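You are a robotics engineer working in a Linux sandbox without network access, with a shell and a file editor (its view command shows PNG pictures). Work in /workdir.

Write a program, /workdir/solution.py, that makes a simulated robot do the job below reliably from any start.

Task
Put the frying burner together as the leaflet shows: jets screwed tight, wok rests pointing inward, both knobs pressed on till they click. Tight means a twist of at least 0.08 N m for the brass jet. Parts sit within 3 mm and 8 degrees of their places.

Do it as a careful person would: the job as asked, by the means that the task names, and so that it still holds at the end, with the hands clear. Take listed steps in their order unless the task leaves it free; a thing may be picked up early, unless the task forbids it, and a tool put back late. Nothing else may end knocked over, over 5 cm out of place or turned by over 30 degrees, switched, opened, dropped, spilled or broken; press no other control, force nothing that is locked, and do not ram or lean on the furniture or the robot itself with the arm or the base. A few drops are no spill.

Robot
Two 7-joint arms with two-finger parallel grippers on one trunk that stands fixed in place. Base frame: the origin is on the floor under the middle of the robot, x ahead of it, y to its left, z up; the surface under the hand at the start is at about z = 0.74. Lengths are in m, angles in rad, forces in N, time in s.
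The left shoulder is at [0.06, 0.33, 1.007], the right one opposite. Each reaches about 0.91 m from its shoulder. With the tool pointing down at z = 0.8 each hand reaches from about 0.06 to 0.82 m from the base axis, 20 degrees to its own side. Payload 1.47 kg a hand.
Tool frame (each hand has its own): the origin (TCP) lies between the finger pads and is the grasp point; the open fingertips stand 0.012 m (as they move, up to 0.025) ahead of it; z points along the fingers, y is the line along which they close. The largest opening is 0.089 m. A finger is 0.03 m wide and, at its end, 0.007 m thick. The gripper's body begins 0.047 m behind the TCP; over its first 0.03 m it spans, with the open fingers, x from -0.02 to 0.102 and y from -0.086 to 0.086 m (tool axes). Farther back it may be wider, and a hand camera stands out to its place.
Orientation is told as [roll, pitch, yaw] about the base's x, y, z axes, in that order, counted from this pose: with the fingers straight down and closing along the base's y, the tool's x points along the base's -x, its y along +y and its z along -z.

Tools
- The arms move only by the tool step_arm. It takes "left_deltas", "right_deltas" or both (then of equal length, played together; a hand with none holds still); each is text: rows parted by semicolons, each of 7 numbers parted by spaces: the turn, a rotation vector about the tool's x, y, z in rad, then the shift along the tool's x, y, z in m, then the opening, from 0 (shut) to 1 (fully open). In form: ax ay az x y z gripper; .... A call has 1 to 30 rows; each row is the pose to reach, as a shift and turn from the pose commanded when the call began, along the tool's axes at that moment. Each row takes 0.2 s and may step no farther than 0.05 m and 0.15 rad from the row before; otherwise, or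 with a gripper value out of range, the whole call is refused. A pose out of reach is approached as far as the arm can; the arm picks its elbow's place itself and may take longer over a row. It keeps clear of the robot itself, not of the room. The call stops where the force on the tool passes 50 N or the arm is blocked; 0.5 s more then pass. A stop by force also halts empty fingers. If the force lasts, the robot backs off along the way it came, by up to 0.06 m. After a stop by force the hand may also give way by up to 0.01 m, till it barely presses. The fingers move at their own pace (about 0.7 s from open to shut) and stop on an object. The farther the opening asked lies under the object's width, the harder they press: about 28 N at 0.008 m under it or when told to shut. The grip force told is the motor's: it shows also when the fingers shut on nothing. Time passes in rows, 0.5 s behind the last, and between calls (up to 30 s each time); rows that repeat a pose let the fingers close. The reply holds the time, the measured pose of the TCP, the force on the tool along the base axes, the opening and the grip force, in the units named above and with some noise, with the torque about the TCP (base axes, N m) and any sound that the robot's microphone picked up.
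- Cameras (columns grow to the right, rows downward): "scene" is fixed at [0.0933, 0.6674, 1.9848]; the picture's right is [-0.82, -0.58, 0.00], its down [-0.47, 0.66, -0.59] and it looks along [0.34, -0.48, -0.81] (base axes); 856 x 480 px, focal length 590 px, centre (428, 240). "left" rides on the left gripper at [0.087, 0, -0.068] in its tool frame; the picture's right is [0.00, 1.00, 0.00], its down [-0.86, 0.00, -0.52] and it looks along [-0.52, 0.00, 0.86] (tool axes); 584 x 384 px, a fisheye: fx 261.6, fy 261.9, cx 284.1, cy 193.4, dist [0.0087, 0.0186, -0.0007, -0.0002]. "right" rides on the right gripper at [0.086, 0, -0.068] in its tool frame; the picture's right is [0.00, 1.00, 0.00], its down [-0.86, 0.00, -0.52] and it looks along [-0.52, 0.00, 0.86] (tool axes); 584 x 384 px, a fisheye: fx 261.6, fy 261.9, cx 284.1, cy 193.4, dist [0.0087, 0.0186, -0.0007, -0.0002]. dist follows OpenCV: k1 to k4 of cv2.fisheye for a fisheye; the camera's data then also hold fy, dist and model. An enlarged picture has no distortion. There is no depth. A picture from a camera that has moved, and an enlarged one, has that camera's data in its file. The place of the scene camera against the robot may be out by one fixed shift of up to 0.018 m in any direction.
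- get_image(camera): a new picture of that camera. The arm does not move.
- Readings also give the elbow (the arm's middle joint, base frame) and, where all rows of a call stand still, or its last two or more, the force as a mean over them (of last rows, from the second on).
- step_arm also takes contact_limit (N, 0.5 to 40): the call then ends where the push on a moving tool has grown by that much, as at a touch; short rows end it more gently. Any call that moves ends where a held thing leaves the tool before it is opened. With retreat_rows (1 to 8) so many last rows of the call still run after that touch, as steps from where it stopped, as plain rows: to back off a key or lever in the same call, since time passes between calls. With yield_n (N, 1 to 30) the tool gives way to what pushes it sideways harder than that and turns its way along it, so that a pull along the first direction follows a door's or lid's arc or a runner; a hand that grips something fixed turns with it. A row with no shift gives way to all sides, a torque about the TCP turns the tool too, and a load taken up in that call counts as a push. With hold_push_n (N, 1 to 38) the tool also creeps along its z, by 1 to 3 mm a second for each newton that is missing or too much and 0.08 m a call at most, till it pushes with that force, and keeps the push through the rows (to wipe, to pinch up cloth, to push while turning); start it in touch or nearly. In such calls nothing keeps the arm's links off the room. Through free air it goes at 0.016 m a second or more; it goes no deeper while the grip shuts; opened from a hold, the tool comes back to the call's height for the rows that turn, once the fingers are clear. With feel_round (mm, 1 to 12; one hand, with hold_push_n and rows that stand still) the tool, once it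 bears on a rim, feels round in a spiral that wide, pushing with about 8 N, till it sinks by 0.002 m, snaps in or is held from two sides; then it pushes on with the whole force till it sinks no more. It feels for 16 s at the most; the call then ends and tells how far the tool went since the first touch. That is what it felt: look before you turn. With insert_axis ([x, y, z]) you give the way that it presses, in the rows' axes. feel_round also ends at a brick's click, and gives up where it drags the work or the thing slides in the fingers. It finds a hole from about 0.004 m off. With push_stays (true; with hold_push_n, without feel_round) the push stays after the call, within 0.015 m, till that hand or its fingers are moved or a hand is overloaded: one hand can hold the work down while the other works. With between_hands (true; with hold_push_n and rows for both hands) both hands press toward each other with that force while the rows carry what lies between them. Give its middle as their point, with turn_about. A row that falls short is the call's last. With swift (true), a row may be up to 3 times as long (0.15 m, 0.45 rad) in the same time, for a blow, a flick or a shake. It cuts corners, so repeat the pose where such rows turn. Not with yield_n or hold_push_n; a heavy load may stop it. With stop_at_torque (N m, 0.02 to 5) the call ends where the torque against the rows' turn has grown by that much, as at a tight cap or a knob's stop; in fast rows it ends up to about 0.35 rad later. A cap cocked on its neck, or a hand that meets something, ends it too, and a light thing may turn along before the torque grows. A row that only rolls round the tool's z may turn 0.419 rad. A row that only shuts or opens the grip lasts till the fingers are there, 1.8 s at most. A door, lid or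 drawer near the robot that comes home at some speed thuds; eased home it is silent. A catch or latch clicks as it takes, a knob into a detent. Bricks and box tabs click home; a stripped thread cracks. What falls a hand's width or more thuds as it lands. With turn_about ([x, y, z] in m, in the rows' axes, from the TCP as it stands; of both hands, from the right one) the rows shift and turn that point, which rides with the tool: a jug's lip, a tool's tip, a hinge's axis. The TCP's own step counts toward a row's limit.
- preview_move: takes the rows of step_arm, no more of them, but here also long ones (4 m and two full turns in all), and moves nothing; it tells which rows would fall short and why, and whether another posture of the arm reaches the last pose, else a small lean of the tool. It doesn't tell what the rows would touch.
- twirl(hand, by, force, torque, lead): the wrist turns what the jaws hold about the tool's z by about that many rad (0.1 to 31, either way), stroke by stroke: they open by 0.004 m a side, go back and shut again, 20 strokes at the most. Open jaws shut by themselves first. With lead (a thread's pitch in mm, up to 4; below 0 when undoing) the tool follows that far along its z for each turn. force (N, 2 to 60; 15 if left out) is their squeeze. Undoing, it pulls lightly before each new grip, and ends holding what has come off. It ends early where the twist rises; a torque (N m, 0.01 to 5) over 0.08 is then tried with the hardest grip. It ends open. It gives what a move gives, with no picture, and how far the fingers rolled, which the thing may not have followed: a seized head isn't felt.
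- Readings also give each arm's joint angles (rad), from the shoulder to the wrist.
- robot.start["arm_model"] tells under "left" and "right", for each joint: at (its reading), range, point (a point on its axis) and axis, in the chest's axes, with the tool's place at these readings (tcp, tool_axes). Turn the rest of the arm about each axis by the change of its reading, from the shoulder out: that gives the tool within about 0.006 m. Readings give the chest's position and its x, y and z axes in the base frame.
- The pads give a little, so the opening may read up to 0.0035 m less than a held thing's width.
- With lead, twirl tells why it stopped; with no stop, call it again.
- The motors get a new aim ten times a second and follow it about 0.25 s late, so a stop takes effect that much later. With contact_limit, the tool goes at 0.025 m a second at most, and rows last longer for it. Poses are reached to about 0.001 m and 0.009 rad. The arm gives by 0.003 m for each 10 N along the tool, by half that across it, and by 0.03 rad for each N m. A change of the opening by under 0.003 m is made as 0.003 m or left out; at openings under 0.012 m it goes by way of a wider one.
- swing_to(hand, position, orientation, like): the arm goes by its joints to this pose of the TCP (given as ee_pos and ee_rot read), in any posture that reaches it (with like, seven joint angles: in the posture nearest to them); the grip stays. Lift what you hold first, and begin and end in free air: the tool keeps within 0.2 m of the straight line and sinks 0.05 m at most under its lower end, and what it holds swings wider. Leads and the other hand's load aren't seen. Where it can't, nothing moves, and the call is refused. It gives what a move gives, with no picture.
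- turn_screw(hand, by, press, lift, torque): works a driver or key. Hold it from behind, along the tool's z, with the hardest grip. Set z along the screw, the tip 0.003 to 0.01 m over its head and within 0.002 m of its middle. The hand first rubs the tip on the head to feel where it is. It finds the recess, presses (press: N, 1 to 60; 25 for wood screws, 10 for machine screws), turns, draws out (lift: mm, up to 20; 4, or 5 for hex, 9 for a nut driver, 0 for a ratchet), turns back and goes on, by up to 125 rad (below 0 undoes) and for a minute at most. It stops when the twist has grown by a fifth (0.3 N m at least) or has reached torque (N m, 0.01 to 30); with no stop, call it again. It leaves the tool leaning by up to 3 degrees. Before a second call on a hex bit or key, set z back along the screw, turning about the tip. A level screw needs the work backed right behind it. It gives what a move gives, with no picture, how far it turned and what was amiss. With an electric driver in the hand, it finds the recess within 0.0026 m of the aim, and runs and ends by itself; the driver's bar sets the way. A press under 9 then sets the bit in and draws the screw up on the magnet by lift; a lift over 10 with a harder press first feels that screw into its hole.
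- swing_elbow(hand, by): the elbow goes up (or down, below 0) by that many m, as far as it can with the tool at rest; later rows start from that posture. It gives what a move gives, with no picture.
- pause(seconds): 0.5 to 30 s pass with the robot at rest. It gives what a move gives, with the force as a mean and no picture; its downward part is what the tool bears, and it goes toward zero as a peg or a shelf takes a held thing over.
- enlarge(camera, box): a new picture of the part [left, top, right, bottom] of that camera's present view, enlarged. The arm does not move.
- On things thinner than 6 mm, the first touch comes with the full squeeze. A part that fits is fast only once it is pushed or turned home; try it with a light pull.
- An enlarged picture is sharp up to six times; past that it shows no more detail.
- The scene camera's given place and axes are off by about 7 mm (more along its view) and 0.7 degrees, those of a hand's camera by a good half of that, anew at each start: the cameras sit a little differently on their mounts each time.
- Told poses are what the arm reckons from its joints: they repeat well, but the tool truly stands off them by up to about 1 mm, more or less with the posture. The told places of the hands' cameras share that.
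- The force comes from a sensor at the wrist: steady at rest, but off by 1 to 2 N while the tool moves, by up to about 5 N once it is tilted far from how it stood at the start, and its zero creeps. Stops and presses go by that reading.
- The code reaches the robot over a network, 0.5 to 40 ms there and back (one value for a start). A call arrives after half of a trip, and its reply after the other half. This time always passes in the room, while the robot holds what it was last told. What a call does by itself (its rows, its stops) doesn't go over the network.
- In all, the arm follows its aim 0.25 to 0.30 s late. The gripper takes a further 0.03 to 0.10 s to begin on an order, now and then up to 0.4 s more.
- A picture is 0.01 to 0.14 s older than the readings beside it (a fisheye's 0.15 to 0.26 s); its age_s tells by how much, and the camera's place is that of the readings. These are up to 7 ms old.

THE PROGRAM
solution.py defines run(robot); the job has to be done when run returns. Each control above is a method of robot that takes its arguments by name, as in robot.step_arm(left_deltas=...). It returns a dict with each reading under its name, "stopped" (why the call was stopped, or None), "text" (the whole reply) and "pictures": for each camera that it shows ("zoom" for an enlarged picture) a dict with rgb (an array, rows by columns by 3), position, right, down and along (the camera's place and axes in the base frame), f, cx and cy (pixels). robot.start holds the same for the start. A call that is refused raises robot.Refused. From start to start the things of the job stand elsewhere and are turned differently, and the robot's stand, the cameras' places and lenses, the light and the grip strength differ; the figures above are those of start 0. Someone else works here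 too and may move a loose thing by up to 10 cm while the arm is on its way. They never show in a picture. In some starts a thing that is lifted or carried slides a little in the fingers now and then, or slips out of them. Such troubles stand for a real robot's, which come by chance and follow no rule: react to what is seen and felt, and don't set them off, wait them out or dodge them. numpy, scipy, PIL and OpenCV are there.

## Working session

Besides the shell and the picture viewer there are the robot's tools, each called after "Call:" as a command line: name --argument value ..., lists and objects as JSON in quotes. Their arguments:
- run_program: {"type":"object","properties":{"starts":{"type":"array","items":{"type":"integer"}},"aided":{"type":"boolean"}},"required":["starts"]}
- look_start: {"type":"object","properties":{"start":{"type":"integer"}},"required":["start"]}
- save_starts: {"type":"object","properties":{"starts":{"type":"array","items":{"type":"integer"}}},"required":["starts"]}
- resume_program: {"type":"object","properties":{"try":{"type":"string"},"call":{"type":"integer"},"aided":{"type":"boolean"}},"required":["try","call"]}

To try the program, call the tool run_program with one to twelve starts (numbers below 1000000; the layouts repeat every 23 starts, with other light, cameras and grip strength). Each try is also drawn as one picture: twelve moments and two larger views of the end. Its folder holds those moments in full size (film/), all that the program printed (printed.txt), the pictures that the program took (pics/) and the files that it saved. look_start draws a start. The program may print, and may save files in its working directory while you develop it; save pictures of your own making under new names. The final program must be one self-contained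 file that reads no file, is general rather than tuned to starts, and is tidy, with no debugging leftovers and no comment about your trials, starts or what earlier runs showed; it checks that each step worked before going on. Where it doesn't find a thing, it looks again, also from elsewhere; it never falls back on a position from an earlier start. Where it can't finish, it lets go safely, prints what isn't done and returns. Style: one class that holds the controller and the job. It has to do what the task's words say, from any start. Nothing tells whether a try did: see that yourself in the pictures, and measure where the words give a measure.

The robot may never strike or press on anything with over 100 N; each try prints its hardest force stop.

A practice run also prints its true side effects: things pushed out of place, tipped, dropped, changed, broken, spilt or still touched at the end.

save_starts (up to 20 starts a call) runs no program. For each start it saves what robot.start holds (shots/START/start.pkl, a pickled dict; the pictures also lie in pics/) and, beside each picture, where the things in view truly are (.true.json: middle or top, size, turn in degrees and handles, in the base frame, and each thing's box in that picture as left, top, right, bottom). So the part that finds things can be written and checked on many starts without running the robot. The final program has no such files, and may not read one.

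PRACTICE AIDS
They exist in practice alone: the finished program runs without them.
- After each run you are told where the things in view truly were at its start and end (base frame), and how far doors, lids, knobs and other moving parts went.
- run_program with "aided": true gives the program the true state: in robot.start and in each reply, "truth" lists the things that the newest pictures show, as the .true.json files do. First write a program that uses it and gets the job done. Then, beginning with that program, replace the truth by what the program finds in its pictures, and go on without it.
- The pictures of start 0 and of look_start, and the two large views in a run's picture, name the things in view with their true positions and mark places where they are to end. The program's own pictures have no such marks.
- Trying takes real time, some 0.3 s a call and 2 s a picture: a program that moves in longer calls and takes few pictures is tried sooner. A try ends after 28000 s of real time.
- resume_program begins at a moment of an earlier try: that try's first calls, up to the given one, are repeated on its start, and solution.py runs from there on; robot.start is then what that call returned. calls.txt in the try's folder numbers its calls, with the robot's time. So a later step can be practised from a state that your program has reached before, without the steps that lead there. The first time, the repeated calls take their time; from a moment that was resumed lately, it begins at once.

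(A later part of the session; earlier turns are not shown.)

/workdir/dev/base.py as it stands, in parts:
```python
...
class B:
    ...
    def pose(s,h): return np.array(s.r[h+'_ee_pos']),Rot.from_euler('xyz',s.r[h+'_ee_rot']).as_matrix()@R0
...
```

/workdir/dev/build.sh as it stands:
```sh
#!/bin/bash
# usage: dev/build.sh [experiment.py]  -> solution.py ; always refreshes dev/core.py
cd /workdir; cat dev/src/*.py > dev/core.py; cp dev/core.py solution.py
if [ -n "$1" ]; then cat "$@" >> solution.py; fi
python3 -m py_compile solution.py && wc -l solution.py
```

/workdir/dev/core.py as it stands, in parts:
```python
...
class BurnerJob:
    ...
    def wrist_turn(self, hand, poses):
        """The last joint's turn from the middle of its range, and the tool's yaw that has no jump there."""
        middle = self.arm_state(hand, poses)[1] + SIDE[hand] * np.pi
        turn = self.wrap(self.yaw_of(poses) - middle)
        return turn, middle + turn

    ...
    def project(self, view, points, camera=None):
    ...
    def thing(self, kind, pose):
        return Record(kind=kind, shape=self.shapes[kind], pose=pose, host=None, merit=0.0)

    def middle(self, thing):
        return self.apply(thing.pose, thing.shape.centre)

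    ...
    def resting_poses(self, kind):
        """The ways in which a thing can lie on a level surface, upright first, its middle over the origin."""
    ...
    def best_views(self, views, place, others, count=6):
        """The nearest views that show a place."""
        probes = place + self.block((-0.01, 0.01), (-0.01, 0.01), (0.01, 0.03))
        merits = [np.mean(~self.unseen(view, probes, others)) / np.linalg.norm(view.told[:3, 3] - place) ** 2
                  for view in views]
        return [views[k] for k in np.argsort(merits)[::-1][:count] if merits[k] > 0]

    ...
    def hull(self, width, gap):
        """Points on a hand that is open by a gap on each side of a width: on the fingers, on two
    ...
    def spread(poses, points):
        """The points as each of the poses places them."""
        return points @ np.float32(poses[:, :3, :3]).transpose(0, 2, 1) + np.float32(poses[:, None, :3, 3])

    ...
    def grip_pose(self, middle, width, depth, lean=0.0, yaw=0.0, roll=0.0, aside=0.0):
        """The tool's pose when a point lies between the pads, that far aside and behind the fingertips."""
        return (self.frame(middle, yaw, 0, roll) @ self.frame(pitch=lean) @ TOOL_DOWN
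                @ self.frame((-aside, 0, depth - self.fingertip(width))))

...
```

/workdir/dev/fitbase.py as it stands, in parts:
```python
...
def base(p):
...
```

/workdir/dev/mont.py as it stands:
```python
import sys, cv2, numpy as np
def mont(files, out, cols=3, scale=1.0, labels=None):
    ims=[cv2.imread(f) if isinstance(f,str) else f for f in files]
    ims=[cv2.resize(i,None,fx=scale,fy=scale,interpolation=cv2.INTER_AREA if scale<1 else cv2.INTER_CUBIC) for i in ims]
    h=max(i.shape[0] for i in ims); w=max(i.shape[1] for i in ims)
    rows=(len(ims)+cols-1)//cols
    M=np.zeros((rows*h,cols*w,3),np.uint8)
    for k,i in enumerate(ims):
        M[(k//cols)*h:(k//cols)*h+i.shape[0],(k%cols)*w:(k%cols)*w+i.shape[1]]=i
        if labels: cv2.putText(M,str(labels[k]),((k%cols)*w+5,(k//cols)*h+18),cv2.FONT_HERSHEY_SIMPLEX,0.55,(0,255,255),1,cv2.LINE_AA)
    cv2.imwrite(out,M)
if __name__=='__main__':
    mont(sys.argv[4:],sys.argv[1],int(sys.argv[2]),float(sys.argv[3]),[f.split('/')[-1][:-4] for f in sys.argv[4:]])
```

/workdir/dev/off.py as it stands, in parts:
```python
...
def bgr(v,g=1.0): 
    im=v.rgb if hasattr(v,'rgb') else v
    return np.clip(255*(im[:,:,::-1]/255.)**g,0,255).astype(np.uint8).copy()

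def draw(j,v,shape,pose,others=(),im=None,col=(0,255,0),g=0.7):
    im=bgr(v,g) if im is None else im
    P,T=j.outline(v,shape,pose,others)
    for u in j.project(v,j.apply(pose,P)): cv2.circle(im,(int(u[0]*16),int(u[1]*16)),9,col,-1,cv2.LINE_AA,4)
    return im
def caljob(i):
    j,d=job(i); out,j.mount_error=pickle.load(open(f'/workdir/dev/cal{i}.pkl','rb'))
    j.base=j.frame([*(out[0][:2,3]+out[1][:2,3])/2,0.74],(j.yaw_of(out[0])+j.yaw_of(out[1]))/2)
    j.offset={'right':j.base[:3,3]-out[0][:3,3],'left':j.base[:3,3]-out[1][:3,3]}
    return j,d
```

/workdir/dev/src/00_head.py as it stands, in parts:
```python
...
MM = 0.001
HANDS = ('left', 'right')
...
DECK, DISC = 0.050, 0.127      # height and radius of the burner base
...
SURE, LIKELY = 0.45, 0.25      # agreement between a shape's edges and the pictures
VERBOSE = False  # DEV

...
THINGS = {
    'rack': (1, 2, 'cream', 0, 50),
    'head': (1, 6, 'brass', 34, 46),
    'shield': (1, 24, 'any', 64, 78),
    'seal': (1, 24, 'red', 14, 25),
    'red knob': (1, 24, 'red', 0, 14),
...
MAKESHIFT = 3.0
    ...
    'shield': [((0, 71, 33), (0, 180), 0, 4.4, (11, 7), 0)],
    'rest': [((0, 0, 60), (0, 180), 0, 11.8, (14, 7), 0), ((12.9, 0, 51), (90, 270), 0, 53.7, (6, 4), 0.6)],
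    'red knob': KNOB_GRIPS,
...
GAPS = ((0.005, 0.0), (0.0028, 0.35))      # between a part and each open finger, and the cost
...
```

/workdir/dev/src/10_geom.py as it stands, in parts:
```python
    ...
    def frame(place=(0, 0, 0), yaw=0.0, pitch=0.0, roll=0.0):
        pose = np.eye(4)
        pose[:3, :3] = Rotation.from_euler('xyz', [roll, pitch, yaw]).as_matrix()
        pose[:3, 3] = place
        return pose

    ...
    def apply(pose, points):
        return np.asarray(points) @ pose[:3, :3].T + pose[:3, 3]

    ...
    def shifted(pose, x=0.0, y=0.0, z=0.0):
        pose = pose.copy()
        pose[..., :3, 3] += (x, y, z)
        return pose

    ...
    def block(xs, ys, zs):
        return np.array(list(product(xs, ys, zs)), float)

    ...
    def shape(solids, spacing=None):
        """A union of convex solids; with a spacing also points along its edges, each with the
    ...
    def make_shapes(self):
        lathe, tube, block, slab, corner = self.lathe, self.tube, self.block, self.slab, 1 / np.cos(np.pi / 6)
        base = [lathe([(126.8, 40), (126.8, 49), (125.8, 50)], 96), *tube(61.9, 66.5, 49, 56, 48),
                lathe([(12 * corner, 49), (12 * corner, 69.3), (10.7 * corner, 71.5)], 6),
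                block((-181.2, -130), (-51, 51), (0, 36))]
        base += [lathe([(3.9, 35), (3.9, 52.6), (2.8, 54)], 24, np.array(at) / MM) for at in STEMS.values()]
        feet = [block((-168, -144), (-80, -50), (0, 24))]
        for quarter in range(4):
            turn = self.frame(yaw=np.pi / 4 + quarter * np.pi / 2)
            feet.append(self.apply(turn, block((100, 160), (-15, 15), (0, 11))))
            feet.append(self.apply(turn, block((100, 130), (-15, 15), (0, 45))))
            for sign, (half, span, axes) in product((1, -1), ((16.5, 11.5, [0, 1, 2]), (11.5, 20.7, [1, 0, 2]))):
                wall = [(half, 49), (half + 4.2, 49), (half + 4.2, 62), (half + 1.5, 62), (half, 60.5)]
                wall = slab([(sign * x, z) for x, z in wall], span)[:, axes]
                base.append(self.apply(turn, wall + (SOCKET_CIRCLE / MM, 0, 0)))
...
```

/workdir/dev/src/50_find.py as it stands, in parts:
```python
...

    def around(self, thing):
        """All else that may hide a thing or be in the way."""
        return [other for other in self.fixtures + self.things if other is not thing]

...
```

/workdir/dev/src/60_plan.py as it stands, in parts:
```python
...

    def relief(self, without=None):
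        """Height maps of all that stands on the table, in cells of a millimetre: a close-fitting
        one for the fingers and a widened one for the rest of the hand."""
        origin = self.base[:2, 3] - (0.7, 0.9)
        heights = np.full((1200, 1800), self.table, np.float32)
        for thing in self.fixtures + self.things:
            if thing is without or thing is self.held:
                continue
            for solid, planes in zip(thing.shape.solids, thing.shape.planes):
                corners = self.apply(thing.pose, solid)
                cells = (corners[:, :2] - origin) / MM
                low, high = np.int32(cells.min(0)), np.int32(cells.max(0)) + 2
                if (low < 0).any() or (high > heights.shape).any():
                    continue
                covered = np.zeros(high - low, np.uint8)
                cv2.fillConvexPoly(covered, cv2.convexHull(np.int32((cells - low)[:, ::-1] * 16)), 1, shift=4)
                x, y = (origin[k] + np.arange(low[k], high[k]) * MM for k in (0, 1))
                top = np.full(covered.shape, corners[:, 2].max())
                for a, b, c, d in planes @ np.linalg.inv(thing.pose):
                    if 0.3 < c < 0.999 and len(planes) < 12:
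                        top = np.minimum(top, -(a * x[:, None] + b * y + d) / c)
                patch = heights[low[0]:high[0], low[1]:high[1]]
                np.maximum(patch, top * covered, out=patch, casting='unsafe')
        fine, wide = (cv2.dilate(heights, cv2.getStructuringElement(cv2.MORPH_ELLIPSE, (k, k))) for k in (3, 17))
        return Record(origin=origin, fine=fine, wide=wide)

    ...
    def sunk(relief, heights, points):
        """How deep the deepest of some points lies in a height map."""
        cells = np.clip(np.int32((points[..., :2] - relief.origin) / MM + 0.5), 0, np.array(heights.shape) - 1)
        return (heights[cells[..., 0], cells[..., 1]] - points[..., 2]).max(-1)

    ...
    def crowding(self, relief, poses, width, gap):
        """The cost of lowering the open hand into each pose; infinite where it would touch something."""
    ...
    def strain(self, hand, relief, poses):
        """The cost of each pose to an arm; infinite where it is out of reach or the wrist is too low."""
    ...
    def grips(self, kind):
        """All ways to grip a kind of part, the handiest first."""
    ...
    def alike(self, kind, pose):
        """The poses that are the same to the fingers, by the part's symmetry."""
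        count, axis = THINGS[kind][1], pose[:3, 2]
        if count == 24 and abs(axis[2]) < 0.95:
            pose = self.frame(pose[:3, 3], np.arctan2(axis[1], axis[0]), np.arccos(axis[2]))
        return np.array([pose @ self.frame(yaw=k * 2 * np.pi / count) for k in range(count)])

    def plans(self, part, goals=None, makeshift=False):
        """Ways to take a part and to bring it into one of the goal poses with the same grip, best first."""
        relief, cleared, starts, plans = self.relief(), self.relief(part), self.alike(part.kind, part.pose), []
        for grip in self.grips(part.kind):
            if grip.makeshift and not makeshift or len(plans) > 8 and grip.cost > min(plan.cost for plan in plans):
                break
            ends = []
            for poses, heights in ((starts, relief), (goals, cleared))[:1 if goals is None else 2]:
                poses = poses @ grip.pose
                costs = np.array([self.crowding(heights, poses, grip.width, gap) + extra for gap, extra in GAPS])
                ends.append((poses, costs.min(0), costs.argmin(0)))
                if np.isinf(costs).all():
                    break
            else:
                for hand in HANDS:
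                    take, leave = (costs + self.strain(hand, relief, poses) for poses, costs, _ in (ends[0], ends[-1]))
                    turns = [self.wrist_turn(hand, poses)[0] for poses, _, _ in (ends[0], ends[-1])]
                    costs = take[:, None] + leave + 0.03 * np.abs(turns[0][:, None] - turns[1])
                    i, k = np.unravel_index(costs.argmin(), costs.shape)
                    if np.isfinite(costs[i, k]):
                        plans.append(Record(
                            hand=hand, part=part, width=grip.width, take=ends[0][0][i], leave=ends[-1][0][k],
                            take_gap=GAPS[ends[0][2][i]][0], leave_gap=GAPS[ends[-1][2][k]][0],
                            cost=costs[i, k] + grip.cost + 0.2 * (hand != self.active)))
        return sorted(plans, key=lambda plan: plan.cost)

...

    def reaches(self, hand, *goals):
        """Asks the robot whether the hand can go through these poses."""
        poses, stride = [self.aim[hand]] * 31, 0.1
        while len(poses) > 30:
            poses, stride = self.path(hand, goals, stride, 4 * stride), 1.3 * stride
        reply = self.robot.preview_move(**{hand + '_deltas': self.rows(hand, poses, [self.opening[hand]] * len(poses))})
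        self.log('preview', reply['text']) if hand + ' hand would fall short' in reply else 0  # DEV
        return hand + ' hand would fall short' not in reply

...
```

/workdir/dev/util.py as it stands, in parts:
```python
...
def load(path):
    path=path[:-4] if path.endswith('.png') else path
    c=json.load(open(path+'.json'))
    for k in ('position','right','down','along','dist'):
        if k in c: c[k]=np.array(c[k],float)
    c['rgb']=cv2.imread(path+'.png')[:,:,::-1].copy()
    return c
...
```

View /tmp/rel.png

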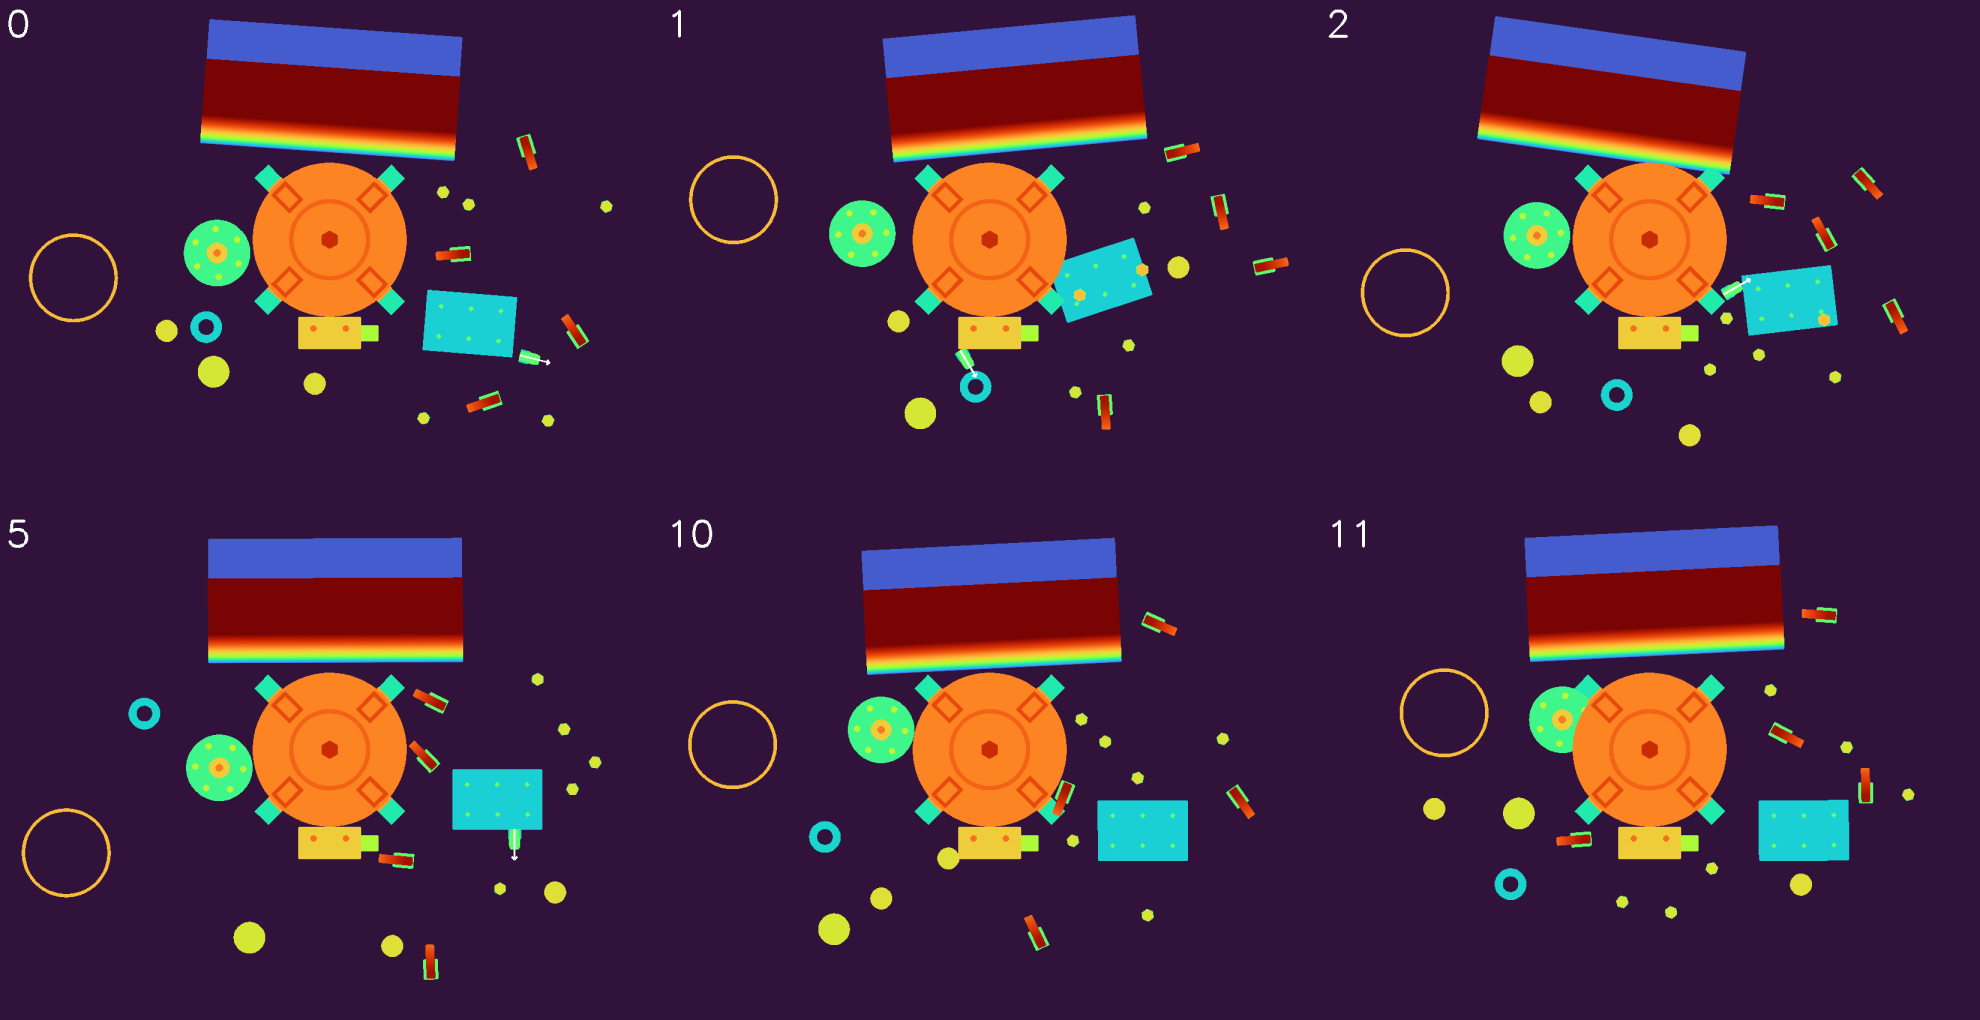

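```bash
cd /workdir/dev && python3 - <<'EOF'
import re
p='src/60_plan.py'; s=open(p).read()
a=s.index("    def plans(self, part"); b=s.index("    def reaches(self")
new='''    def plans(self, part, goals, makeshift=False, turning=True):
        """Ways to take a part and to bring it into one of the goal poses with the same grip, best first."""
        relief, cleared, starts, plans = self.relief(), self.relief(part), self.alike(part.kind, part.pose), []
        for grip in self.grips(part.kind):
            if grip.makeshift and not makeshift or len(plans) > 8 and grip.cost > min(plan.cost for plan in plans):
                break
            ends = []
            for poses, heights in ((starts @ grip.pose, relief), (goals @ grip.pose, cleared)):
                costs = np.array([self.crowding(heights, poses, grip.width, gap) + extra for gap, extra in GAPS])
                ends.append(Record(poses=poses, costs=costs.min(0), gaps=np.array(GAPS)[costs.argmin(0), 0]))
                if np.isinf(costs).all():
                    break
            else:
                for hand in HANDS:
                    take, leave = (end.costs + self.strain(hand, relief, end.poses) for end in ends)
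                    turns = [self.wrist_turn(hand, end.poses)[0] for end in ends]
                    costs = take[:, None] + leave + 0.03 * np.abs(turns[0][:, None] - turns[1])
                    costs = costs if turning else np.where(np.eye(len(costs)), costs, np.inf)
                    i, k = np.unravel_index(costs.argmin(), costs.shape)
                    if np.isfinite(costs[i, k]):
                        plans.append(Record(hand=hand, part=part, grip=grip, take=ends[0].poses[i], leave=ends[1].poses[k],
                                            take_gap=ends[0].gaps[i], leave_gap=ends[1].gaps[k],
                                            cost=costs[i, k] + grip.cost + 0.2 * (hand != self.active)))
        return sorted(plans, key=lambda plan: plan.cost)

    def free_spots(self, part):
        """Empty places on the table that both arms reach easily, the best for a part first."""
        relief, spots = self.relief(), []
        room = cv2.distanceTransform(np.uint8(relief.fine < self.table + 0.002), cv2.DIST_L2, 3) * MM
        x, y = np.meshgrid(*(relief.origin[k] + np.arange(room.shape[k]) * MM for k in (0, 1)), indexing='ij')
        radius = np.linalg.norm(part.shape.corners[:, :2], axis=1).max()
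        far = np.maximum(*(np.hypot(x - self.shoulder[hand][0], y - self.shoulder[hand][1]) for hand in HANDS))
        costs = (12 * np.maximum(radius + 0.07 - room, 0) + 2 * np.maximum(far - 0.66, 0)
                 + 0.5 * np.hypot(x - part.pose[0, 3], y - part.pose[1, 3]))
        across, along = np.abs(y - self.base[1, 3]), x - self.base[0, 3]
        costs[(room < radius + 0.02) | (along < -0.32) | (along > 0.05) | (across > 0.42)] = np.inf
        while len(spots) < 4 and np.isfinite(costs.min()):
            cell = np.unravel_index(costs.argmin(), costs.shape)
            spots.append(np.array([x[cell], y[cell], self.table]))
            costs[np.hypot(x - x[cell], y - y[cell]) < 0.12] = np.inf
        return spots

    def laid_down(self, kind, spot, resting):
        """A resting pose at a spot, at all headings."""
        return np.array([self.frame(spot, k * np.pi / 12) @ self.alike(kind, resting)[0] for k in range(24)])

    def righting_plans(self, part, spots):
        """Ways to put a part down at one of the spots, upright or more so than it is."""
        for resting, spot in product(self.resting_poses(part.kind), spots):
            if resting[2, 2] > min(part.pose[2, 2] + 0.3, 0.999):
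                plans = self.plans(part, self.laid_down(part.kind, spot, resting))
                if plans:
                    return plans
        return []

    def shunting_plans(self, part, spots):
        """Ways to move a part as it lies, by any grip, to where it can be stood up."""
        resting = max(self.resting_poses(part.kind), key=lambda pose: pose[2, :3] @ self.alike(part.kind, part.pose)[0, 2, :3])
        for spot in spots:
            goals, present = [], part.pose
            for part.pose in self.laid_down(part.kind, spot, resting)[::2]:
                if resting[2, 2] > 0.999 or self.righting_plans(part, [spot]):
                    goals.append(part.pose)
            part.pose = present
            plans = goals and self.plans(part, np.array(goals), makeshift=True)
            if plans:
                return plans
        return []

    def way_out(self, part):
        """The level shift that takes a part from under the base's disc, if it is there."""
        points = self.apply(part.pose, part.shape.points)
        low, centre = points[points[:, 2] < self.table + 0.04], self.base[:3, 3]
        if not len(low) or np.hypot(*(low - centre)[:, :2].T).min() > DISC + 0.002:
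            return None
        self.fixtures.append(self.fixtures.pop(0))
        disc = self.fixtures.pop()
        relief, radial, ways = self.relief(part), np.arctan2(*(self.middle(part) - centre)[1::-1]), []
        self.fixtures.insert(0, disc)
        for angle in radial + np.radians(np.arange(-60, 61, 10)):
            steps = np.arange(0.002, 0.2, 0.002)[:, None, None] * (np.cos(angle), np.sin(angle), 0)
            count = np.argmax(np.linalg.norm((low + steps - centre)[..., :2], axis=2).min(1) > DISC + 0.01) + 1
            touches = (self.sunk(relief, relief.fine, (low + steps[:count])[..., None, :]) > 0.002).sum()
            ways.append((touches + count, steps[count - 1, 0]))
        return min(ways, key=lambda way: way[0])[1]

'''
s=s[:a]+new+s[b:]
# relief may leave out several things; the valve block belongs with the feet for sliding
s=s.replace("def relief(self, without=None):","def relief(self, *without):")
s=s.replace("if thing is without or thing is self.held:","if any(thing is other for other in (*without, self.held)):")
s=s.replace('''        self.fixtures.append(self.fixtures.pop(0))
        disc = self.fixtures.pop()
        relief, radial, ways = self.relief(part), np.arctan2(*(self.middle(part) - centre)[1::-1]), []
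        self.fixtures.insert(0, disc)
''','''        relief, ways = self.relief(part, self.fixtures[0]), []
        radial = np.arctan2(*(self.middle(part) - centre)[1::-1])
''')
open(p,'w').write(s)
p='src/10_geom.py'; s=open(p).read()
s=s.replace("feet = [block((-168, -144), (-80, -50), (0, 24))]","feet = [block((-168, -144), (-80, -50), (0, 24)), block((-181, -130), (-51, 51), (0, 36))]")
open(p,'w').write(s)
p='src/00_head.py'; s=open(p).read()
s=s.replace("""((12.9, 0, 51), (90, 270), 0, 53.7, (6, 4), 0.6)],""","""((12.9, 0, 51), (90, 270), 0, 53.7, (6, 4), 0.6),
             ((0, 0, 58), (35, 145, 215, 325), 0, 36, (10,), MAKESHIFT)],""")
open(p,'w').write(s)
EOF
cat > t_plan.py <<'EOF'
from off import *
import time
np.set_printoptions(linewidth=200,suppress=True)
def seat(j,kind,k=0):
    B=j.base
    H=B@j.frame((0,0,.058),np.pi/6)
    return {'seal':B@j.frame((0,0,.05)),'head':H,'jet':H@j.frame(yaw=[5,0,4,1,3,2][k]*np.pi/3)@j.frame((.04,0,.014+.003)),'spreader':H@j.frame((0,0,.036)),'shield':B@j.frame((0,0,.05)),
      'rest':B@j.frame(yaw=np.pi/4+k*np.pi/2)@j.frame((.1,0,.05),np.pi),'red knob':B@j.frame((-.148,.027,.036)),'black knob':B@j.frame((-.148,-.027,.036))}[kind]
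def tilt(p): return int(round(np.degrees(np.arccos(-p[2,2]))))
def tell(p): return f'{p.hand[0]}{p.cost:.1f}'+(f'/{tilt(p.take)}/{tilt(p.leave)}' if tilt(p.take)+tilt(p.leave) else '')+('M' if p.grip.makeshift else '')
for i in map(int,sys.argv[1:]):
    j,d=caljob(i); T=[j.thing(k,p) for k,p in pickle.load(open(f'things{i}.pkl','rb'))]; j.fixtures=T[:3]; j.things=T[3:]
    t0=time.time(); out=[]
    for kind in ('seal','head','jet','spreader','shield','rest','red knob','black knob'):
        for k,t in enumerate([t for t in j.things if t.kind==kind]):
            w=j.way_out(t); tag=''
            if w is not None:
                P=j.plans(t,j.shifted(j.alike(kind,t.pose),*w),True,False); tag=f'[slide{np.linalg.norm(w)*1000:.0f} '+(tell(P[0]) if P else 'NOGRIP')+']'; t.pose=j.shifted(t.pose,*w)
            g=seat(j,kind,k)
            for n in range(4):
                P=j.plans(t,j.alike(kind,g)) if t.pose[2,2]>.99 else []
                if P: break
                S=j.free_spots(t); R=j.righting_plans(t,S) or j.shunting_plans(t,S)
                if not R: break
                t.pose=R[0].leave@np.linalg.inv(R[0].grip.pose); tag+=f'[relay {tell(R[0])} {t.pose[:2,3].round(2)} {t.pose[2,2]:.1f}]'
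            out.append(f'{kind[:3]}{tag}:'+(tell(P[0]) if P else 'NONE'))
            t.pose=g
    print(i,round(time.time()-t0),' '.join(out),flush=True)
EOF
./build.sh && export OMP_NUM_THREADS=1 && (timeout 500 python3 t_plan.py 0 1 3 4 5 6 > /tmp/a.txt 2>&1 & timeout 500 python3 t_plan.py 2 10 11 7 8 9 > /tmp/b.txt 2>&1; wait; cat /tmp/a.txt /tmp/b.txt)
```

```text
931 solution.py
0 41 sea:l0.4 hea:l0.5/5/5 jet:r0.4/5/5 jet:r0.7/10/10 jet:r0.3 jet:r0.5/5/5 jet:r0.6/5/5 jet:NONE spr:l0.3/5/5 shi:l0.7 res:r1.1/20/20 res:r0.8 res:r3.4/35/35 res:r1.0/15/15 red:l0.2 bla:l0.2
1 39 sea:r0.2 hea:l0.5/5/5 jet:r0.3/5/5 jet:r0.5/10/10 jet:r0.3 jet:l0.5 jet:r0.3 jet:NONE spr:r0.2 shi:l0.7 res:r1.1/20/20 res:r0.6 res:r2.2/15/15 res:r1.0/15/15 red:r0.2 bla:l0.2
3 11 sea:l0.3 hea[slide16 l0.4]:l0.5/5/5 jet:r0.4/5/5 jet:r0.5/10/10 jet:r0.3 jet:r0.5/5/5 jet:r0.3 jet:r0.4 spr:r0.2 shi:l0.7 res:r1.4/20/20 res:r0.6 res:r0.6 res:r1.0/15/15 red:r0.4 bla:r0.3
4 10 sea:r0.4 hea:l0.6/10/10 jet:r0.3 jet:r0.4/5/5 jet:r0.6/5/5 jet:r0.4 jet:r0.3 jet:r0.4 spr:r0.2 shi:l0.7 res:r1.0/15/15 res:r0.6 res:r0.7 res:r0.8/10/10 red:r0.3 bla:l0.2
5 39 sea[relay l0.2 [0.51 0.15] 1.0]:r0.3 hea:r0.4 jet:r0.2 jet:r0.3 jet:r0.4 jet:r0.5/10/10 jet:r0.3 jet:NONE spr:r0.2 shi:l0.7 res:r0.9/10/10 res:r1.0/5/5 res:r0.5 res:r0.7/5/5 red:r0.3 bla:r0.6/5/5
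6 11 sea:l0.3 hea[slide30 l0.4]:l0.5/5/5 jet:r0.3/5/5 jet:r0.5/10/10 jet:r0.3 jet:l0.3 jet:r0.3 jet:l0.3 spr:l0.6/15/15 shi:l0.7 res:r1.1/20/20 res:r0.6 res:r0.6 res[slide14 r0.5]:r1.0/15/15 red:l0.2 bla:l0.2
2 52 sea:l0.6/5/5 hea:l0.7/10/10 jet:r1.0/20/20 jet:l0.8/15/15 jet:r0.5/10/10 jet:l0.4/5/5 jet:NONE jet:r0.6/10/10 spr:l0.4/10/10 shi:l0.7 res:r1.9/35/35 res:r2.1/10/10 res:r1.6/20/20 res[relay r1.0/20/20 [ 0.45 -0.2 ] 1.0][relay r0.5 [0.42 0.09] 1.0]:l1.7/27/27 red:l0.2 bla:l0.3
10 21 sea:l0.3 hea:l0.5/5/5 jet:r0.4/5/5 jet:r0.7/10/10 jet:r0.3 jet:r0.5/5/5 jet:r0.4 jet:r0.4 spr:l0.6/10/10 shi:l0.7 res:r1.0/20/20 res:r0.5 res[relay r4.8/35/35M [ 0.39 -0.13] 1.0]:r0.5 res:r2.2/15/15 red:l0.3 bla:l0.2
11 10 sea:l0.2 hea[slide52 l0.5]:l0.4 jet:l0.4/5/5 jet:l0.5/5/5 jet:r0.3 jet:r0.7/10/10 jet:r0.3/5/5 jet:r0.4 spr:l0.2 shi:l0.7 res:l1.0/15/15 res:r0.6 res:r0.5 res:r3.5/35/35 red:r0.2 bla:l0.2
7 15 sea:l0.2 hea[slide54 l1.3]:l0.4 jet:l0.3/5/5 jet:r0.9/20/20 jet:r0.6/5/5 jet:l0.4 jet:r0.3 jet:r0.6/10/10 spr:l0.2 shi:l0.7 res:r1.9/35/35 res:l0.7/5/5 res:r0.5 res[relay r0.7/10/10 [ 0.38 -0.06] 1.0]:l0.9/15/15 red:r0.3 bla:l0.3
8 11 sea:l0.3 hea:r0.4 jet:r0.4/5/5 jet:r0.5/10/10 jet:r0.3 jet:r0.5/5/5 jet:r0.3 jet:r0.9/20/20 spr:l0.3/5/5 shi:l0.7 res:r1.1/20/20 res:r0.9/10/10 res:r0.6 res[slide14 r0.5]:r1.0/15/15 red:l0.2 bla:l0.4/5/5
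9 18 sea:r0.2 hea[slide60 l3.3M]:l0.5/5/5 jet:r0.3/5/5 jet:r0.6/10/10 jet:r0.3 jet:r0.5/5/5 jet:r0.5/5/5 jet:r0.4 spr:l0.7/10/10 shi:l0.7 res:r1.1/20/20 res:r0.6 res[relay r1.0/15/15 [ 0.38 -0.23] 1.0]:r0.7 res:r1.6/27/27 red:l0.2 bla:r0.3
```

```bash
cd /workdir/dev && cat > t_ly.py <<'EOF'
from off import *
np.set_printoptions(linewidth=200,suppress=True,precision=4)
j,d=caljob(5); T=[j.thing(k,p) for k,p in pickle.load(open(f'things5.pkl','rb'))]; j.fixtures=T[:3]; j.things=[t for t in T[3:] if t.pose[2,2]<.9]
t=j.things[0]; print(t.pose); print([ (r[2,2].round(2),r[2,3].round(4)) for r in j.resting_poses('jet')])
t.pose[:2,3]=(.42,-.2); rel=j.relief(); cl=j.relief(t)
for lean in (35,-35,40,-40,45,-45):
  for aside in (10,-10,12,-12):
    g=j.grip_pose(np.array([0,0,.0215]),.016,.005,np.radians(lean),0,0,aside*MM)
    for name,P,R in (('take',j.alike('jet',t.pose)@g,rel),('leave',j.laid_down('jet',(.42,-.2,.74),j.resting_poses('jet')[0])@g,cl)):
        ok=np.flatnonzero((P[:,2,2]<-.5)&(abs(P[:,2,1])<.14)); P=P[ok]
        f,s1,s2,b=j.hull(.016,.005)
        print(lean,aside,name,len(ok),j.sunk(R,R.fine,j.spread(P,f)).min().round(4),j.sunk(R,R.wide,j.spread(P,b)).min().round(4),j.strain('right',R,P).min().round(2),end=' | ')
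    print()
EOF
OMP_NUM_THREADS=1 python3 t_ly.py
```

```text
[[-0.0019 -0.0212 -0.9998  0.5316]
 [-1.      0.      0.0019 -0.4277]
 [ 0.      0.9998 -0.0212  0.7485]
 [ 0.      0.      0.      1.    ]]
[(np.float64(1.0), np.float64(0.0)), (np.float64(-0.02), np.float64(0.0085)), (np.float64(-1.0), np.float64(0.0311))]
35 10 take 1 -0.0012 0.0326 inf | 35 10 leave 24 -0.0031 -0.0397 0.37 | 
35 -10 take 1 0.0155 0.0492 inf | 35 -10 leave 24 -0.0145 -0.0512 0.37 | 
35 12 take 1 -0.0028 0.0309 inf | 35 12 leave 24 -0.0019 -0.0385 0.37 | 
35 -12 take 1 0.0171 0.0509 inf | 35 -12 leave 24 -0.0157 -0.0523 0.37 | 
-35 10 take 1 0.0155 -0.0062 1.46 | -35 10 leave 24 -0.0145 -0.0279 0.3 | 
-35 -10 take 1 -0.0012 -0.0229 1.47 | -35 -10 leave 24 -0.0031 -0.0165 0.3 | 
-35 12 take 1 0.0171 -0.0046 1.46 | -35 12 leave 24 -0.0157 -0.0291 0.3 | 
-35 -12 take 1 -0.0028 -0.0245 1.47 | -35 -12 leave 24 -0.0019 -0.0153 0.3 | 
40 10 take 1 -0.0011 0.0217 inf | 40 10 leave 24 -0.0016 -0.0359 0.46 | 
40 -10 take 1 0.0145 0.0373 inf | 40 -10 leave 24 -0.0145 -0.0488 0.46 | 
40 12 take 1 -0.0026 0.0202 inf | 40 12 leave 24 -0.0003 -0.0347 0.46 | 
40 -12 take 1 0.0161 0.0389 inf | 40 -12 leave 24 -0.0157 -0.0501 0.46 | 
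-40 10 take 1 0.0145 -0.0138 1.33 | -40 10 leave 24 -0.0145 -0.0167 0.39 | 
-40 -10 take 1 -0.0011 -0.0294 1.33 | -40 -10 leave 24 -0.0016 -0.0038 0.39 | 
-40 12 take 1 0.0161 -0.0123 1.33 | -40 12 leave 24 -0.0157 -0.018 0.39 | 
-40 -12 take 1 -0.0026 -0.031 1.33 | -40 -12 leave 24 -0.0003 -0.0025 0.39 | 
45 10 take 1 -0.001 0.0107 inf | 45 10 leave 24 -0.0003 -0.0321 0.57 | 
45 -10 take 1 0.0134 0.0251 inf | 45 -10 leave 24 -0.0144 -0.0462 0.57 | 
45 12 take 1 -0.0025 0.0092 inf | 45 12 leave 24 0.0011 -0.0307 0.57 | 
45 -12 take 1 0.0149 0.0266 inf | 45 -12 leave 24 -0.0158 -0.0477 0.57 | 
-45 10 take 1 0.0134 -0.0177 1.22 | -45 10 leave 24 -0.0144 -0.0054 0.5 | 
-45 -10 take 1 -0.001 -0.0294 1.2 | -45 -10 leave 24 -0.0003 0.0087 0.5 | 
-45 12 take 1 0.0149 -0.0163 1.22 | -45 12 leave 24 -0.0158 -0.0069 0.5 | 
-45 -12 take 1 -0.0025 -0.0308 1.2 | -45 -12 leave 24 0.0011 0.0101 0.5 | 
```

```bash
cd /workdir/dev && python3 - <<'EOF'
p='src/60_plan.py'; s=open(p).read()
s=s.replace("""        resting = max(self.resting_poses(part.kind), key=lambda pose: pose[2, :3] @ self.alike(part.kind, part.pose)[0, 2, :3])
        for spot in spots:
""","""        resting = self.frame(np.array([-1, -1, 0]) * self.middle(part) - (0, 0, self.lowest(part))) @ part.pose
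        for spot in spots:
""")
open(p,'w').write(s)
p='src/50_find.py'; s=open(p).read()
s=s.replace("""    def around(self, thing):""","""    def lowest(self, thing):
        return self.apply(thing.pose, thing.shape.corners)[:, 2].min()

    def around(self, thing):""")
open(p,'w').write(s)
EOF
./build.sh && export OMP_NUM_THREADS=1 && (timeout 500 python3 t_plan.py 0 1  > /tmp/a.txt 2>&1 & timeout 500 python3 t_plan.py 2 5 > /tmp/b.txt 2>&1; wait; cat /tmp/a.txt /tmp/b.txt)
```

```text
934 solution.py
0 15 sea:l0.4 hea:l0.5/5/5 jet:r0.4/5/5 jet:r0.7/10/10 jet:r0.3 jet:r0.5/5/5 jet:r0.6/5/5 jet[relay r1.3/1/1 [ 0.42 -0.17] -0.0][relay l2.9/56/35 [ 0.38 -0.08] 1.0]:l0.3 spr:l0.3/5/5 shi:l0.7 res:r1.1/20/20 res:r0.8 res:r3.4/35/35 res:r1.0/15/15 red:l0.2 bla:l0.2
1 13 sea:r0.2 hea:l0.5/5/5 jet:r0.3/5/5 jet:r0.5/10/10 jet:r0.3 jet:l0.5 jet:r0.3 jet[relay r2.0/1/1 [ 0.39 -0.01] -0.0][relay l2.7/56/35 [ 0.41 -0.1 ] 1.0]:l0.3 spr:r0.2 shi:l0.7 res:r1.1/20/20 res:r0.6 res:r2.2/15/15 res:r1.0/15/15 red:r0.2 bla:l0.2
2 31 sea:l0.6/5/5 hea:l0.7/10/10 jet:r1.0/20/20 jet:l0.8/15/15 jet:r0.5/10/10 jet:l0.4/5/5 jet:NONE jet:r0.6/10/10 spr:l0.4/10/10 shi:l0.7 res:r1.9/35/35 res:r2.1/10/10 res:r1.6/20/20 res[relay r1.0/20/20 [ 0.45 -0.2 ] 1.0][relay r0.5 [0.42 0.09] 1.0]:l1.7/27/27 red:l0.2 bla:l0.3
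5 13 sea[relay l0.2 [0.51 0.15] 1.0]:r0.3 hea:r0.4 jet:r0.2 jet:r0.3 jet:r0.4 jet:r0.5/10/10 jet:r0.3 jet[relay r1.3/1/1 [ 0.41 -0.16] -0.0][relay l2.7/56/35 [0.46 0.01] 1.0]:r0.4 spr:r0.2 shi:l0.7 res:r0.9/10/10 res:r1.0/5/5 res:r0.5 res:r0.7/5/5 red:r0.3 bla:r0.6/5/5
```

```bash
cd /workdir/dev && python3 - <<'EOF'
p='src/60_plan.py'; s=open(p).read()
a=s.index("    def righting_plans("); b=s.index("    def way_out(")
new='''    def prospect(self, part, pose, seats):
        """The cost of the next move if a part lay in this pose: into its seat, or else onto its foot."""
        present, part.pose = part.pose, pose
        if pose[2, 2] < UPRIGHT:
            seats = self.laid_down(part.kind, (*self.middle(part)[:2], self.table), self.resting_poses(part.kind)[0])
        plans, part.pose = self.plans(part, seats), present
        return min([plan.cost for plan in plans] + [20]) + 3 * (pose[2, 2] < UPRIGHT)

    def relay_plans(self, part, seats):
        """Ways to move a part to a free spot from which it gets on better: stood up, or else as it lies."""
        as_it_lies = self.shifted(part.pose, *-self.middle(part)[:2], -self.lowest(part))
        restings = [pose for pose in self.resting_poses(part.kind) if pose[2, 2] > part.pose[2, 2] + 0.2]
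        spots, relays = self.free_spots(part), []
        for resting, spot in product(restings + [as_it_lies], spots):
            goals = self.laid_down(part.kind, spot, resting)
            if self.plans(part, goals, resting is as_it_lies):
                step = 24 if THINGS[part.kind][1] > 1 and abs(resting[2, 2]) > UPRIGHT else 2
                ahead = np.repeat([self.prospect(part, goal, seats) for goal in goals[::step]], step)
                for plan in self.plans(part, goals, resting is as_it_lies, ahead - ahead.min()):
                    plan.cost, plan.relay = plan.cost + ahead.min() + 0.5, True
                    relays.append(plan)
                if relays and min(plan.cost for plan in relays) < 12:
                    break
        return relays

    def next_moves(self, part, seats):
        """The plans that bring a part into its seat or nearer to that, best first."""
        shift = self.way_out(part)
        if shift is not None:
            plans = self.plans(part, self.shifted(self.alike(part.kind, part.pose), *shift), True, np.where(np.eye(THINGS[part.kind][1]), 0, np.inf))
            for plan in plans:
                plan.slide = True
            return plans
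        plans = self.plans(part, seats, extra=0 if part.pose[2, 2] > UPRIGHT else 12)
        if not plans or plans[0].cost > 2:
            plans += self.relay_plans(part, seats)
        return sorted(plans, key=lambda plan: plan.cost)

'''
s=s[:a]+new+s[b:]
s=s.replace("def plans(self, part, goals, makeshift=False, turning=True):","def plans(self, part, goals, makeshift=False, extra=0):")
s=s.replace("""0.03 * np.abs(turns[0][:, None] - turns[1])
                    costs = costs if turning else np.where(np.eye(len(costs)), costs, np.inf)
""","""0.03 * np.abs(turns[0][:, None] - turns[1]) + extra
""")
s=s.replace("+ extra for gap, extra in GAPS]","+ cost for gap, cost in GAPS]")
s=s.replace("take_gap=ends[0].gaps[i], leave_gap=ends[1].gaps[k],","take_gap=ends[0].gaps[i], leave_gap=ends[1].gaps[k], relay=False, slide=False,")
open(p,'w').write(s)
p='src/00_head.py'; s=open(p).read()
s=s.replace("VERBOSE = False","UPRIGHT = 0.98      # cosine of the greatest tilt of a part that stands on its foot\nVERBOSE = False")
open(p,'w').write(s)
s=open('t_plan.py').read()
a=s.index("        for k,t in enumerate"); b=s.index("    print(i,round")
s=s[:a]+'''        loose=[t for t in j.things if t.kind==kind]
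        for k in range(len(loose)):
            g=seat(j,kind,k); S=j.alike(kind,g); tag=''
            t=min(loose,key=lambda t:(t.pose[2,2]<.9)*30+min([p.cost for p in j.plans(t,S)]+[20])) if len(loose)>1 else loose[0]
            loose=[x for x in loose if x is not t]
            for n in range(5):
                P=j.next_moves(t,S)
                if not P or not(P[0].relay or P[0].slide): break
                t.pose=P[0].leave@np.linalg.inv(P[0].grip.pose); tag+=f'[{"slide" if P[0].slide else "relay"} {tell(P[0])} {t.pose[:2,3].round(2)} {t.pose[2,2]:.1f}]'
            out.append(f'{kind[:3]}{tag}:'+(tell(P[0]) if P else 'NONE'))
            t.pose=g
'''+s[b:]
open('t_plan.py','w').write(s)
EOF
./build.sh && export OMP_NUM_THREADS=1 && (timeout 550 python3 t_plan.py 0 1 10 11 9 > /tmp/a.txt 2>&1 & timeout 550 python3 t_plan.py 2 5 7 6 > /tmp/b.txt 2>&1; wait; cat /tmp/a.txt /tmp/b.txt)
```

```text
949 solution.py
0 33 sea:l0.4 hea:l0.5/5/5 jet:r0.3/5/5 jet:r0.5/10/10 jet:r0.3/5/5 jet:l0.6 jet:r0.6/5/5 jet[relay r7.6/1/1 [ 0.41 -0.18] -0.0][relay l3.6/56/35 [ 0.37 -0.08] 1.0]:l0.3 spr:l0.3/5/5 shi:l0.7 res:r1.0/20/20 res:r0.6 res:r0.5 res:r1.2/15/15 red:l0.2 bla:l0.2
/workdir/dev/t_plan.py:9: RuntimeWarning: invalid value encountered in arccos
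  def tilt(p): return int(round(np.degrees(np.arccos(-p[2,2]))))
Traceback (most recent call last):
  File "/workdir/dev/t_plan.py", line 24, in <module>
    out.append(f'{kind[:3]}{tag}:'+(tell(P[0]) if P else 'NONE'))
                                    ~~~~^^^^^^
  File "/workdir/dev/t_plan.py", line 10, in tell
    def tell(p): return f'{p.hand[0]}{p.cost:.1f}'+(f'/{tilt(p.take)}/{tilt(p.leave)}' if tilt(p.take)+tilt(p.leave) else '')+('M' if p.grip.makeshift else '')
                                                                                          ~~~~^^^^^^^^
  File "/workdir/dev/t_plan.py", line 9, in tilt
    def tilt(p): return int(round(np.degrees(np.arccos(-p[2,2]))))
                            ~~~~~^^^^^^^^^^^^^^^^^^^^^^^^^^^^^^^^
ValueError: cannot convert float NaN to integer
2 74 sea:l0.6/5/5 hea:l0.7/10/10 jet:l0.6/15/15 jet:l0.8/15/15 jet:r0.5/10/10 jet:l0.5/5/5 jet:r0.3/5/5 jet:NONE spr:l0.4/10/10 shi:l0.7 res:r1.9/35/35 res[relay r1.8 [ 0.44 -0.2 ] 1.0]:l0.8 res:r1.6/20/20 res[relay r3.4/20/20 [ 0.45 -0.21] 1.0]:l1.9/27/27 red:l0.2 bla:l0.3
5 28 sea[relay l1.1 [0.51 0.15] 1.0]:r0.3 hea:r0.4 jet:r0.2 jet:r0.3 jet:r0.4 jet:r0.4/5/5 jet:r0.4/10/10 jet[relay r7.6/1/1 [ 0.41 -0.15] -0.0][relay l3.6/56/35 [0.46 0.01] 1.0]:r0.4 spr:r0.2 shi:l0.7 res:r0.9/10/10 res:r0.6 res:r0.5 res:r1.1/5/5 red:r0.3 bla:r0.6/5/5
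/workdir/dev/t_plan.py:9: RuntimeWarning: invalid value encountered in arccos
  def tilt(p): return int(round(np.degrees(np.arccos(-p[2,2]))))
Traceback (most recent call last):
  File "/workdir/dev/t_plan.py", line 24, in <module>
    out.append(f'{kind[:3]}{tag}:'+(tell(P[0]) if P else 'NONE'))
                                    ~~~~^^^^^^
  File "/workdir/dev/t_plan.py", line 10, in tell
    def tell(p): return f'{p.hand[0]}{p.cost:.1f}'+(f'/{tilt(p.take)}/{tilt(p.leave)}' if tilt(p.take)+tilt(p.leave) else '')+('M' if p.grip.makeshift else '')
                                                                                          ~~~~^^^^^^^^
  File "/workdir/dev/t_plan.py", line 9, in tilt
    def tilt(p): return int(round(np.degrees(np.arccos(-p[2,2]))))
                            ~~~~~^^^^^^^^^^^^^^^^^^^^^^^^^^^^^^^^
ValueError: cannot convert float NaN to integer
```

```bash
cd /workdir/dev && sed -i 's/np.arccos(-p\[2,2\])/np.arccos(min(1,-p[2,2]))/' t_plan.py && cat > t_rel2.py <<'EOF'
from off import *
j,d=caljob(2); T=[j.thing(k,p) for k,p in pickle.load(open(f'things2.pkl','rb'))]; j.fixtures=T[:3]; j.things=T[3:]
t=[t for t in j.things if t.pose[2,2]<.9][0]
r=j.relief(); h=np.clip((r.fine-.74)/.06,0,1)
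c=np.int32((j.middle(t)[:2]-r.origin)*1000)
im=cv2.applyColorMap(np.uint8(h*255),cv2.COLORMAP_TURBO)[c[0]-70:c[0]+70,c[1]-70:c[1]+70][::-1,::-1]
ims=[cv2.resize(im,None,fx=4,fy=4,interpolation=0)]
for v in j.best_views(j.views,j.middle(t)-(0,0,.01),j.around(t),3):
    u=np.int32(j.project(v,j.middle(t))); a=bgr(v,.7); b=draw(j,v,j.shapes['feet'],j.base,[j.fixtures[0]])
    ims.append(cv2.resize(cv2.getRectSubPix(a,(140,140),(float(u[0]),float(u[1]))),None,fx=4,fy=4,interpolation=2))
mont(ims,'/tmp/rel.png',4)
EOF
OMP_NUM_THREADS=1 python3 t_rel2.py
```

```text
Traceback (most recent call last):
  File "/workdir/dev/t_rel2.py", line 9, in <module>
    u=np.int32(j.project(v,j.middle(t))); a=bgr(v,.7); b=draw(j,v,j.shapes['feet'],j.base,[j.fixtures[0]])
                                                         ~~~~^^^^^^^^^^^^^^^^^^^^^^^^^^^^^^^^^^^^^^^^^^^^^
  File "/workdir/dev/off.py", line 21, in draw
    P,T=j.outline(v,shape,pose,others)
        ~~~~~~~~~^^^^^^^^^^^^^^^^^^^^^
  File "/workdir/dev/core.py", line 447, in outline
    front_a, front_b = (((eye - shape.points) * face).sum(1) > 0 for face in (shape.face_a, shape.face_b))
                                                                              ^^^^^^^^^^^^
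AttributeError: 'types.SimpleNamespace' object has no attribute 'face_a'
```

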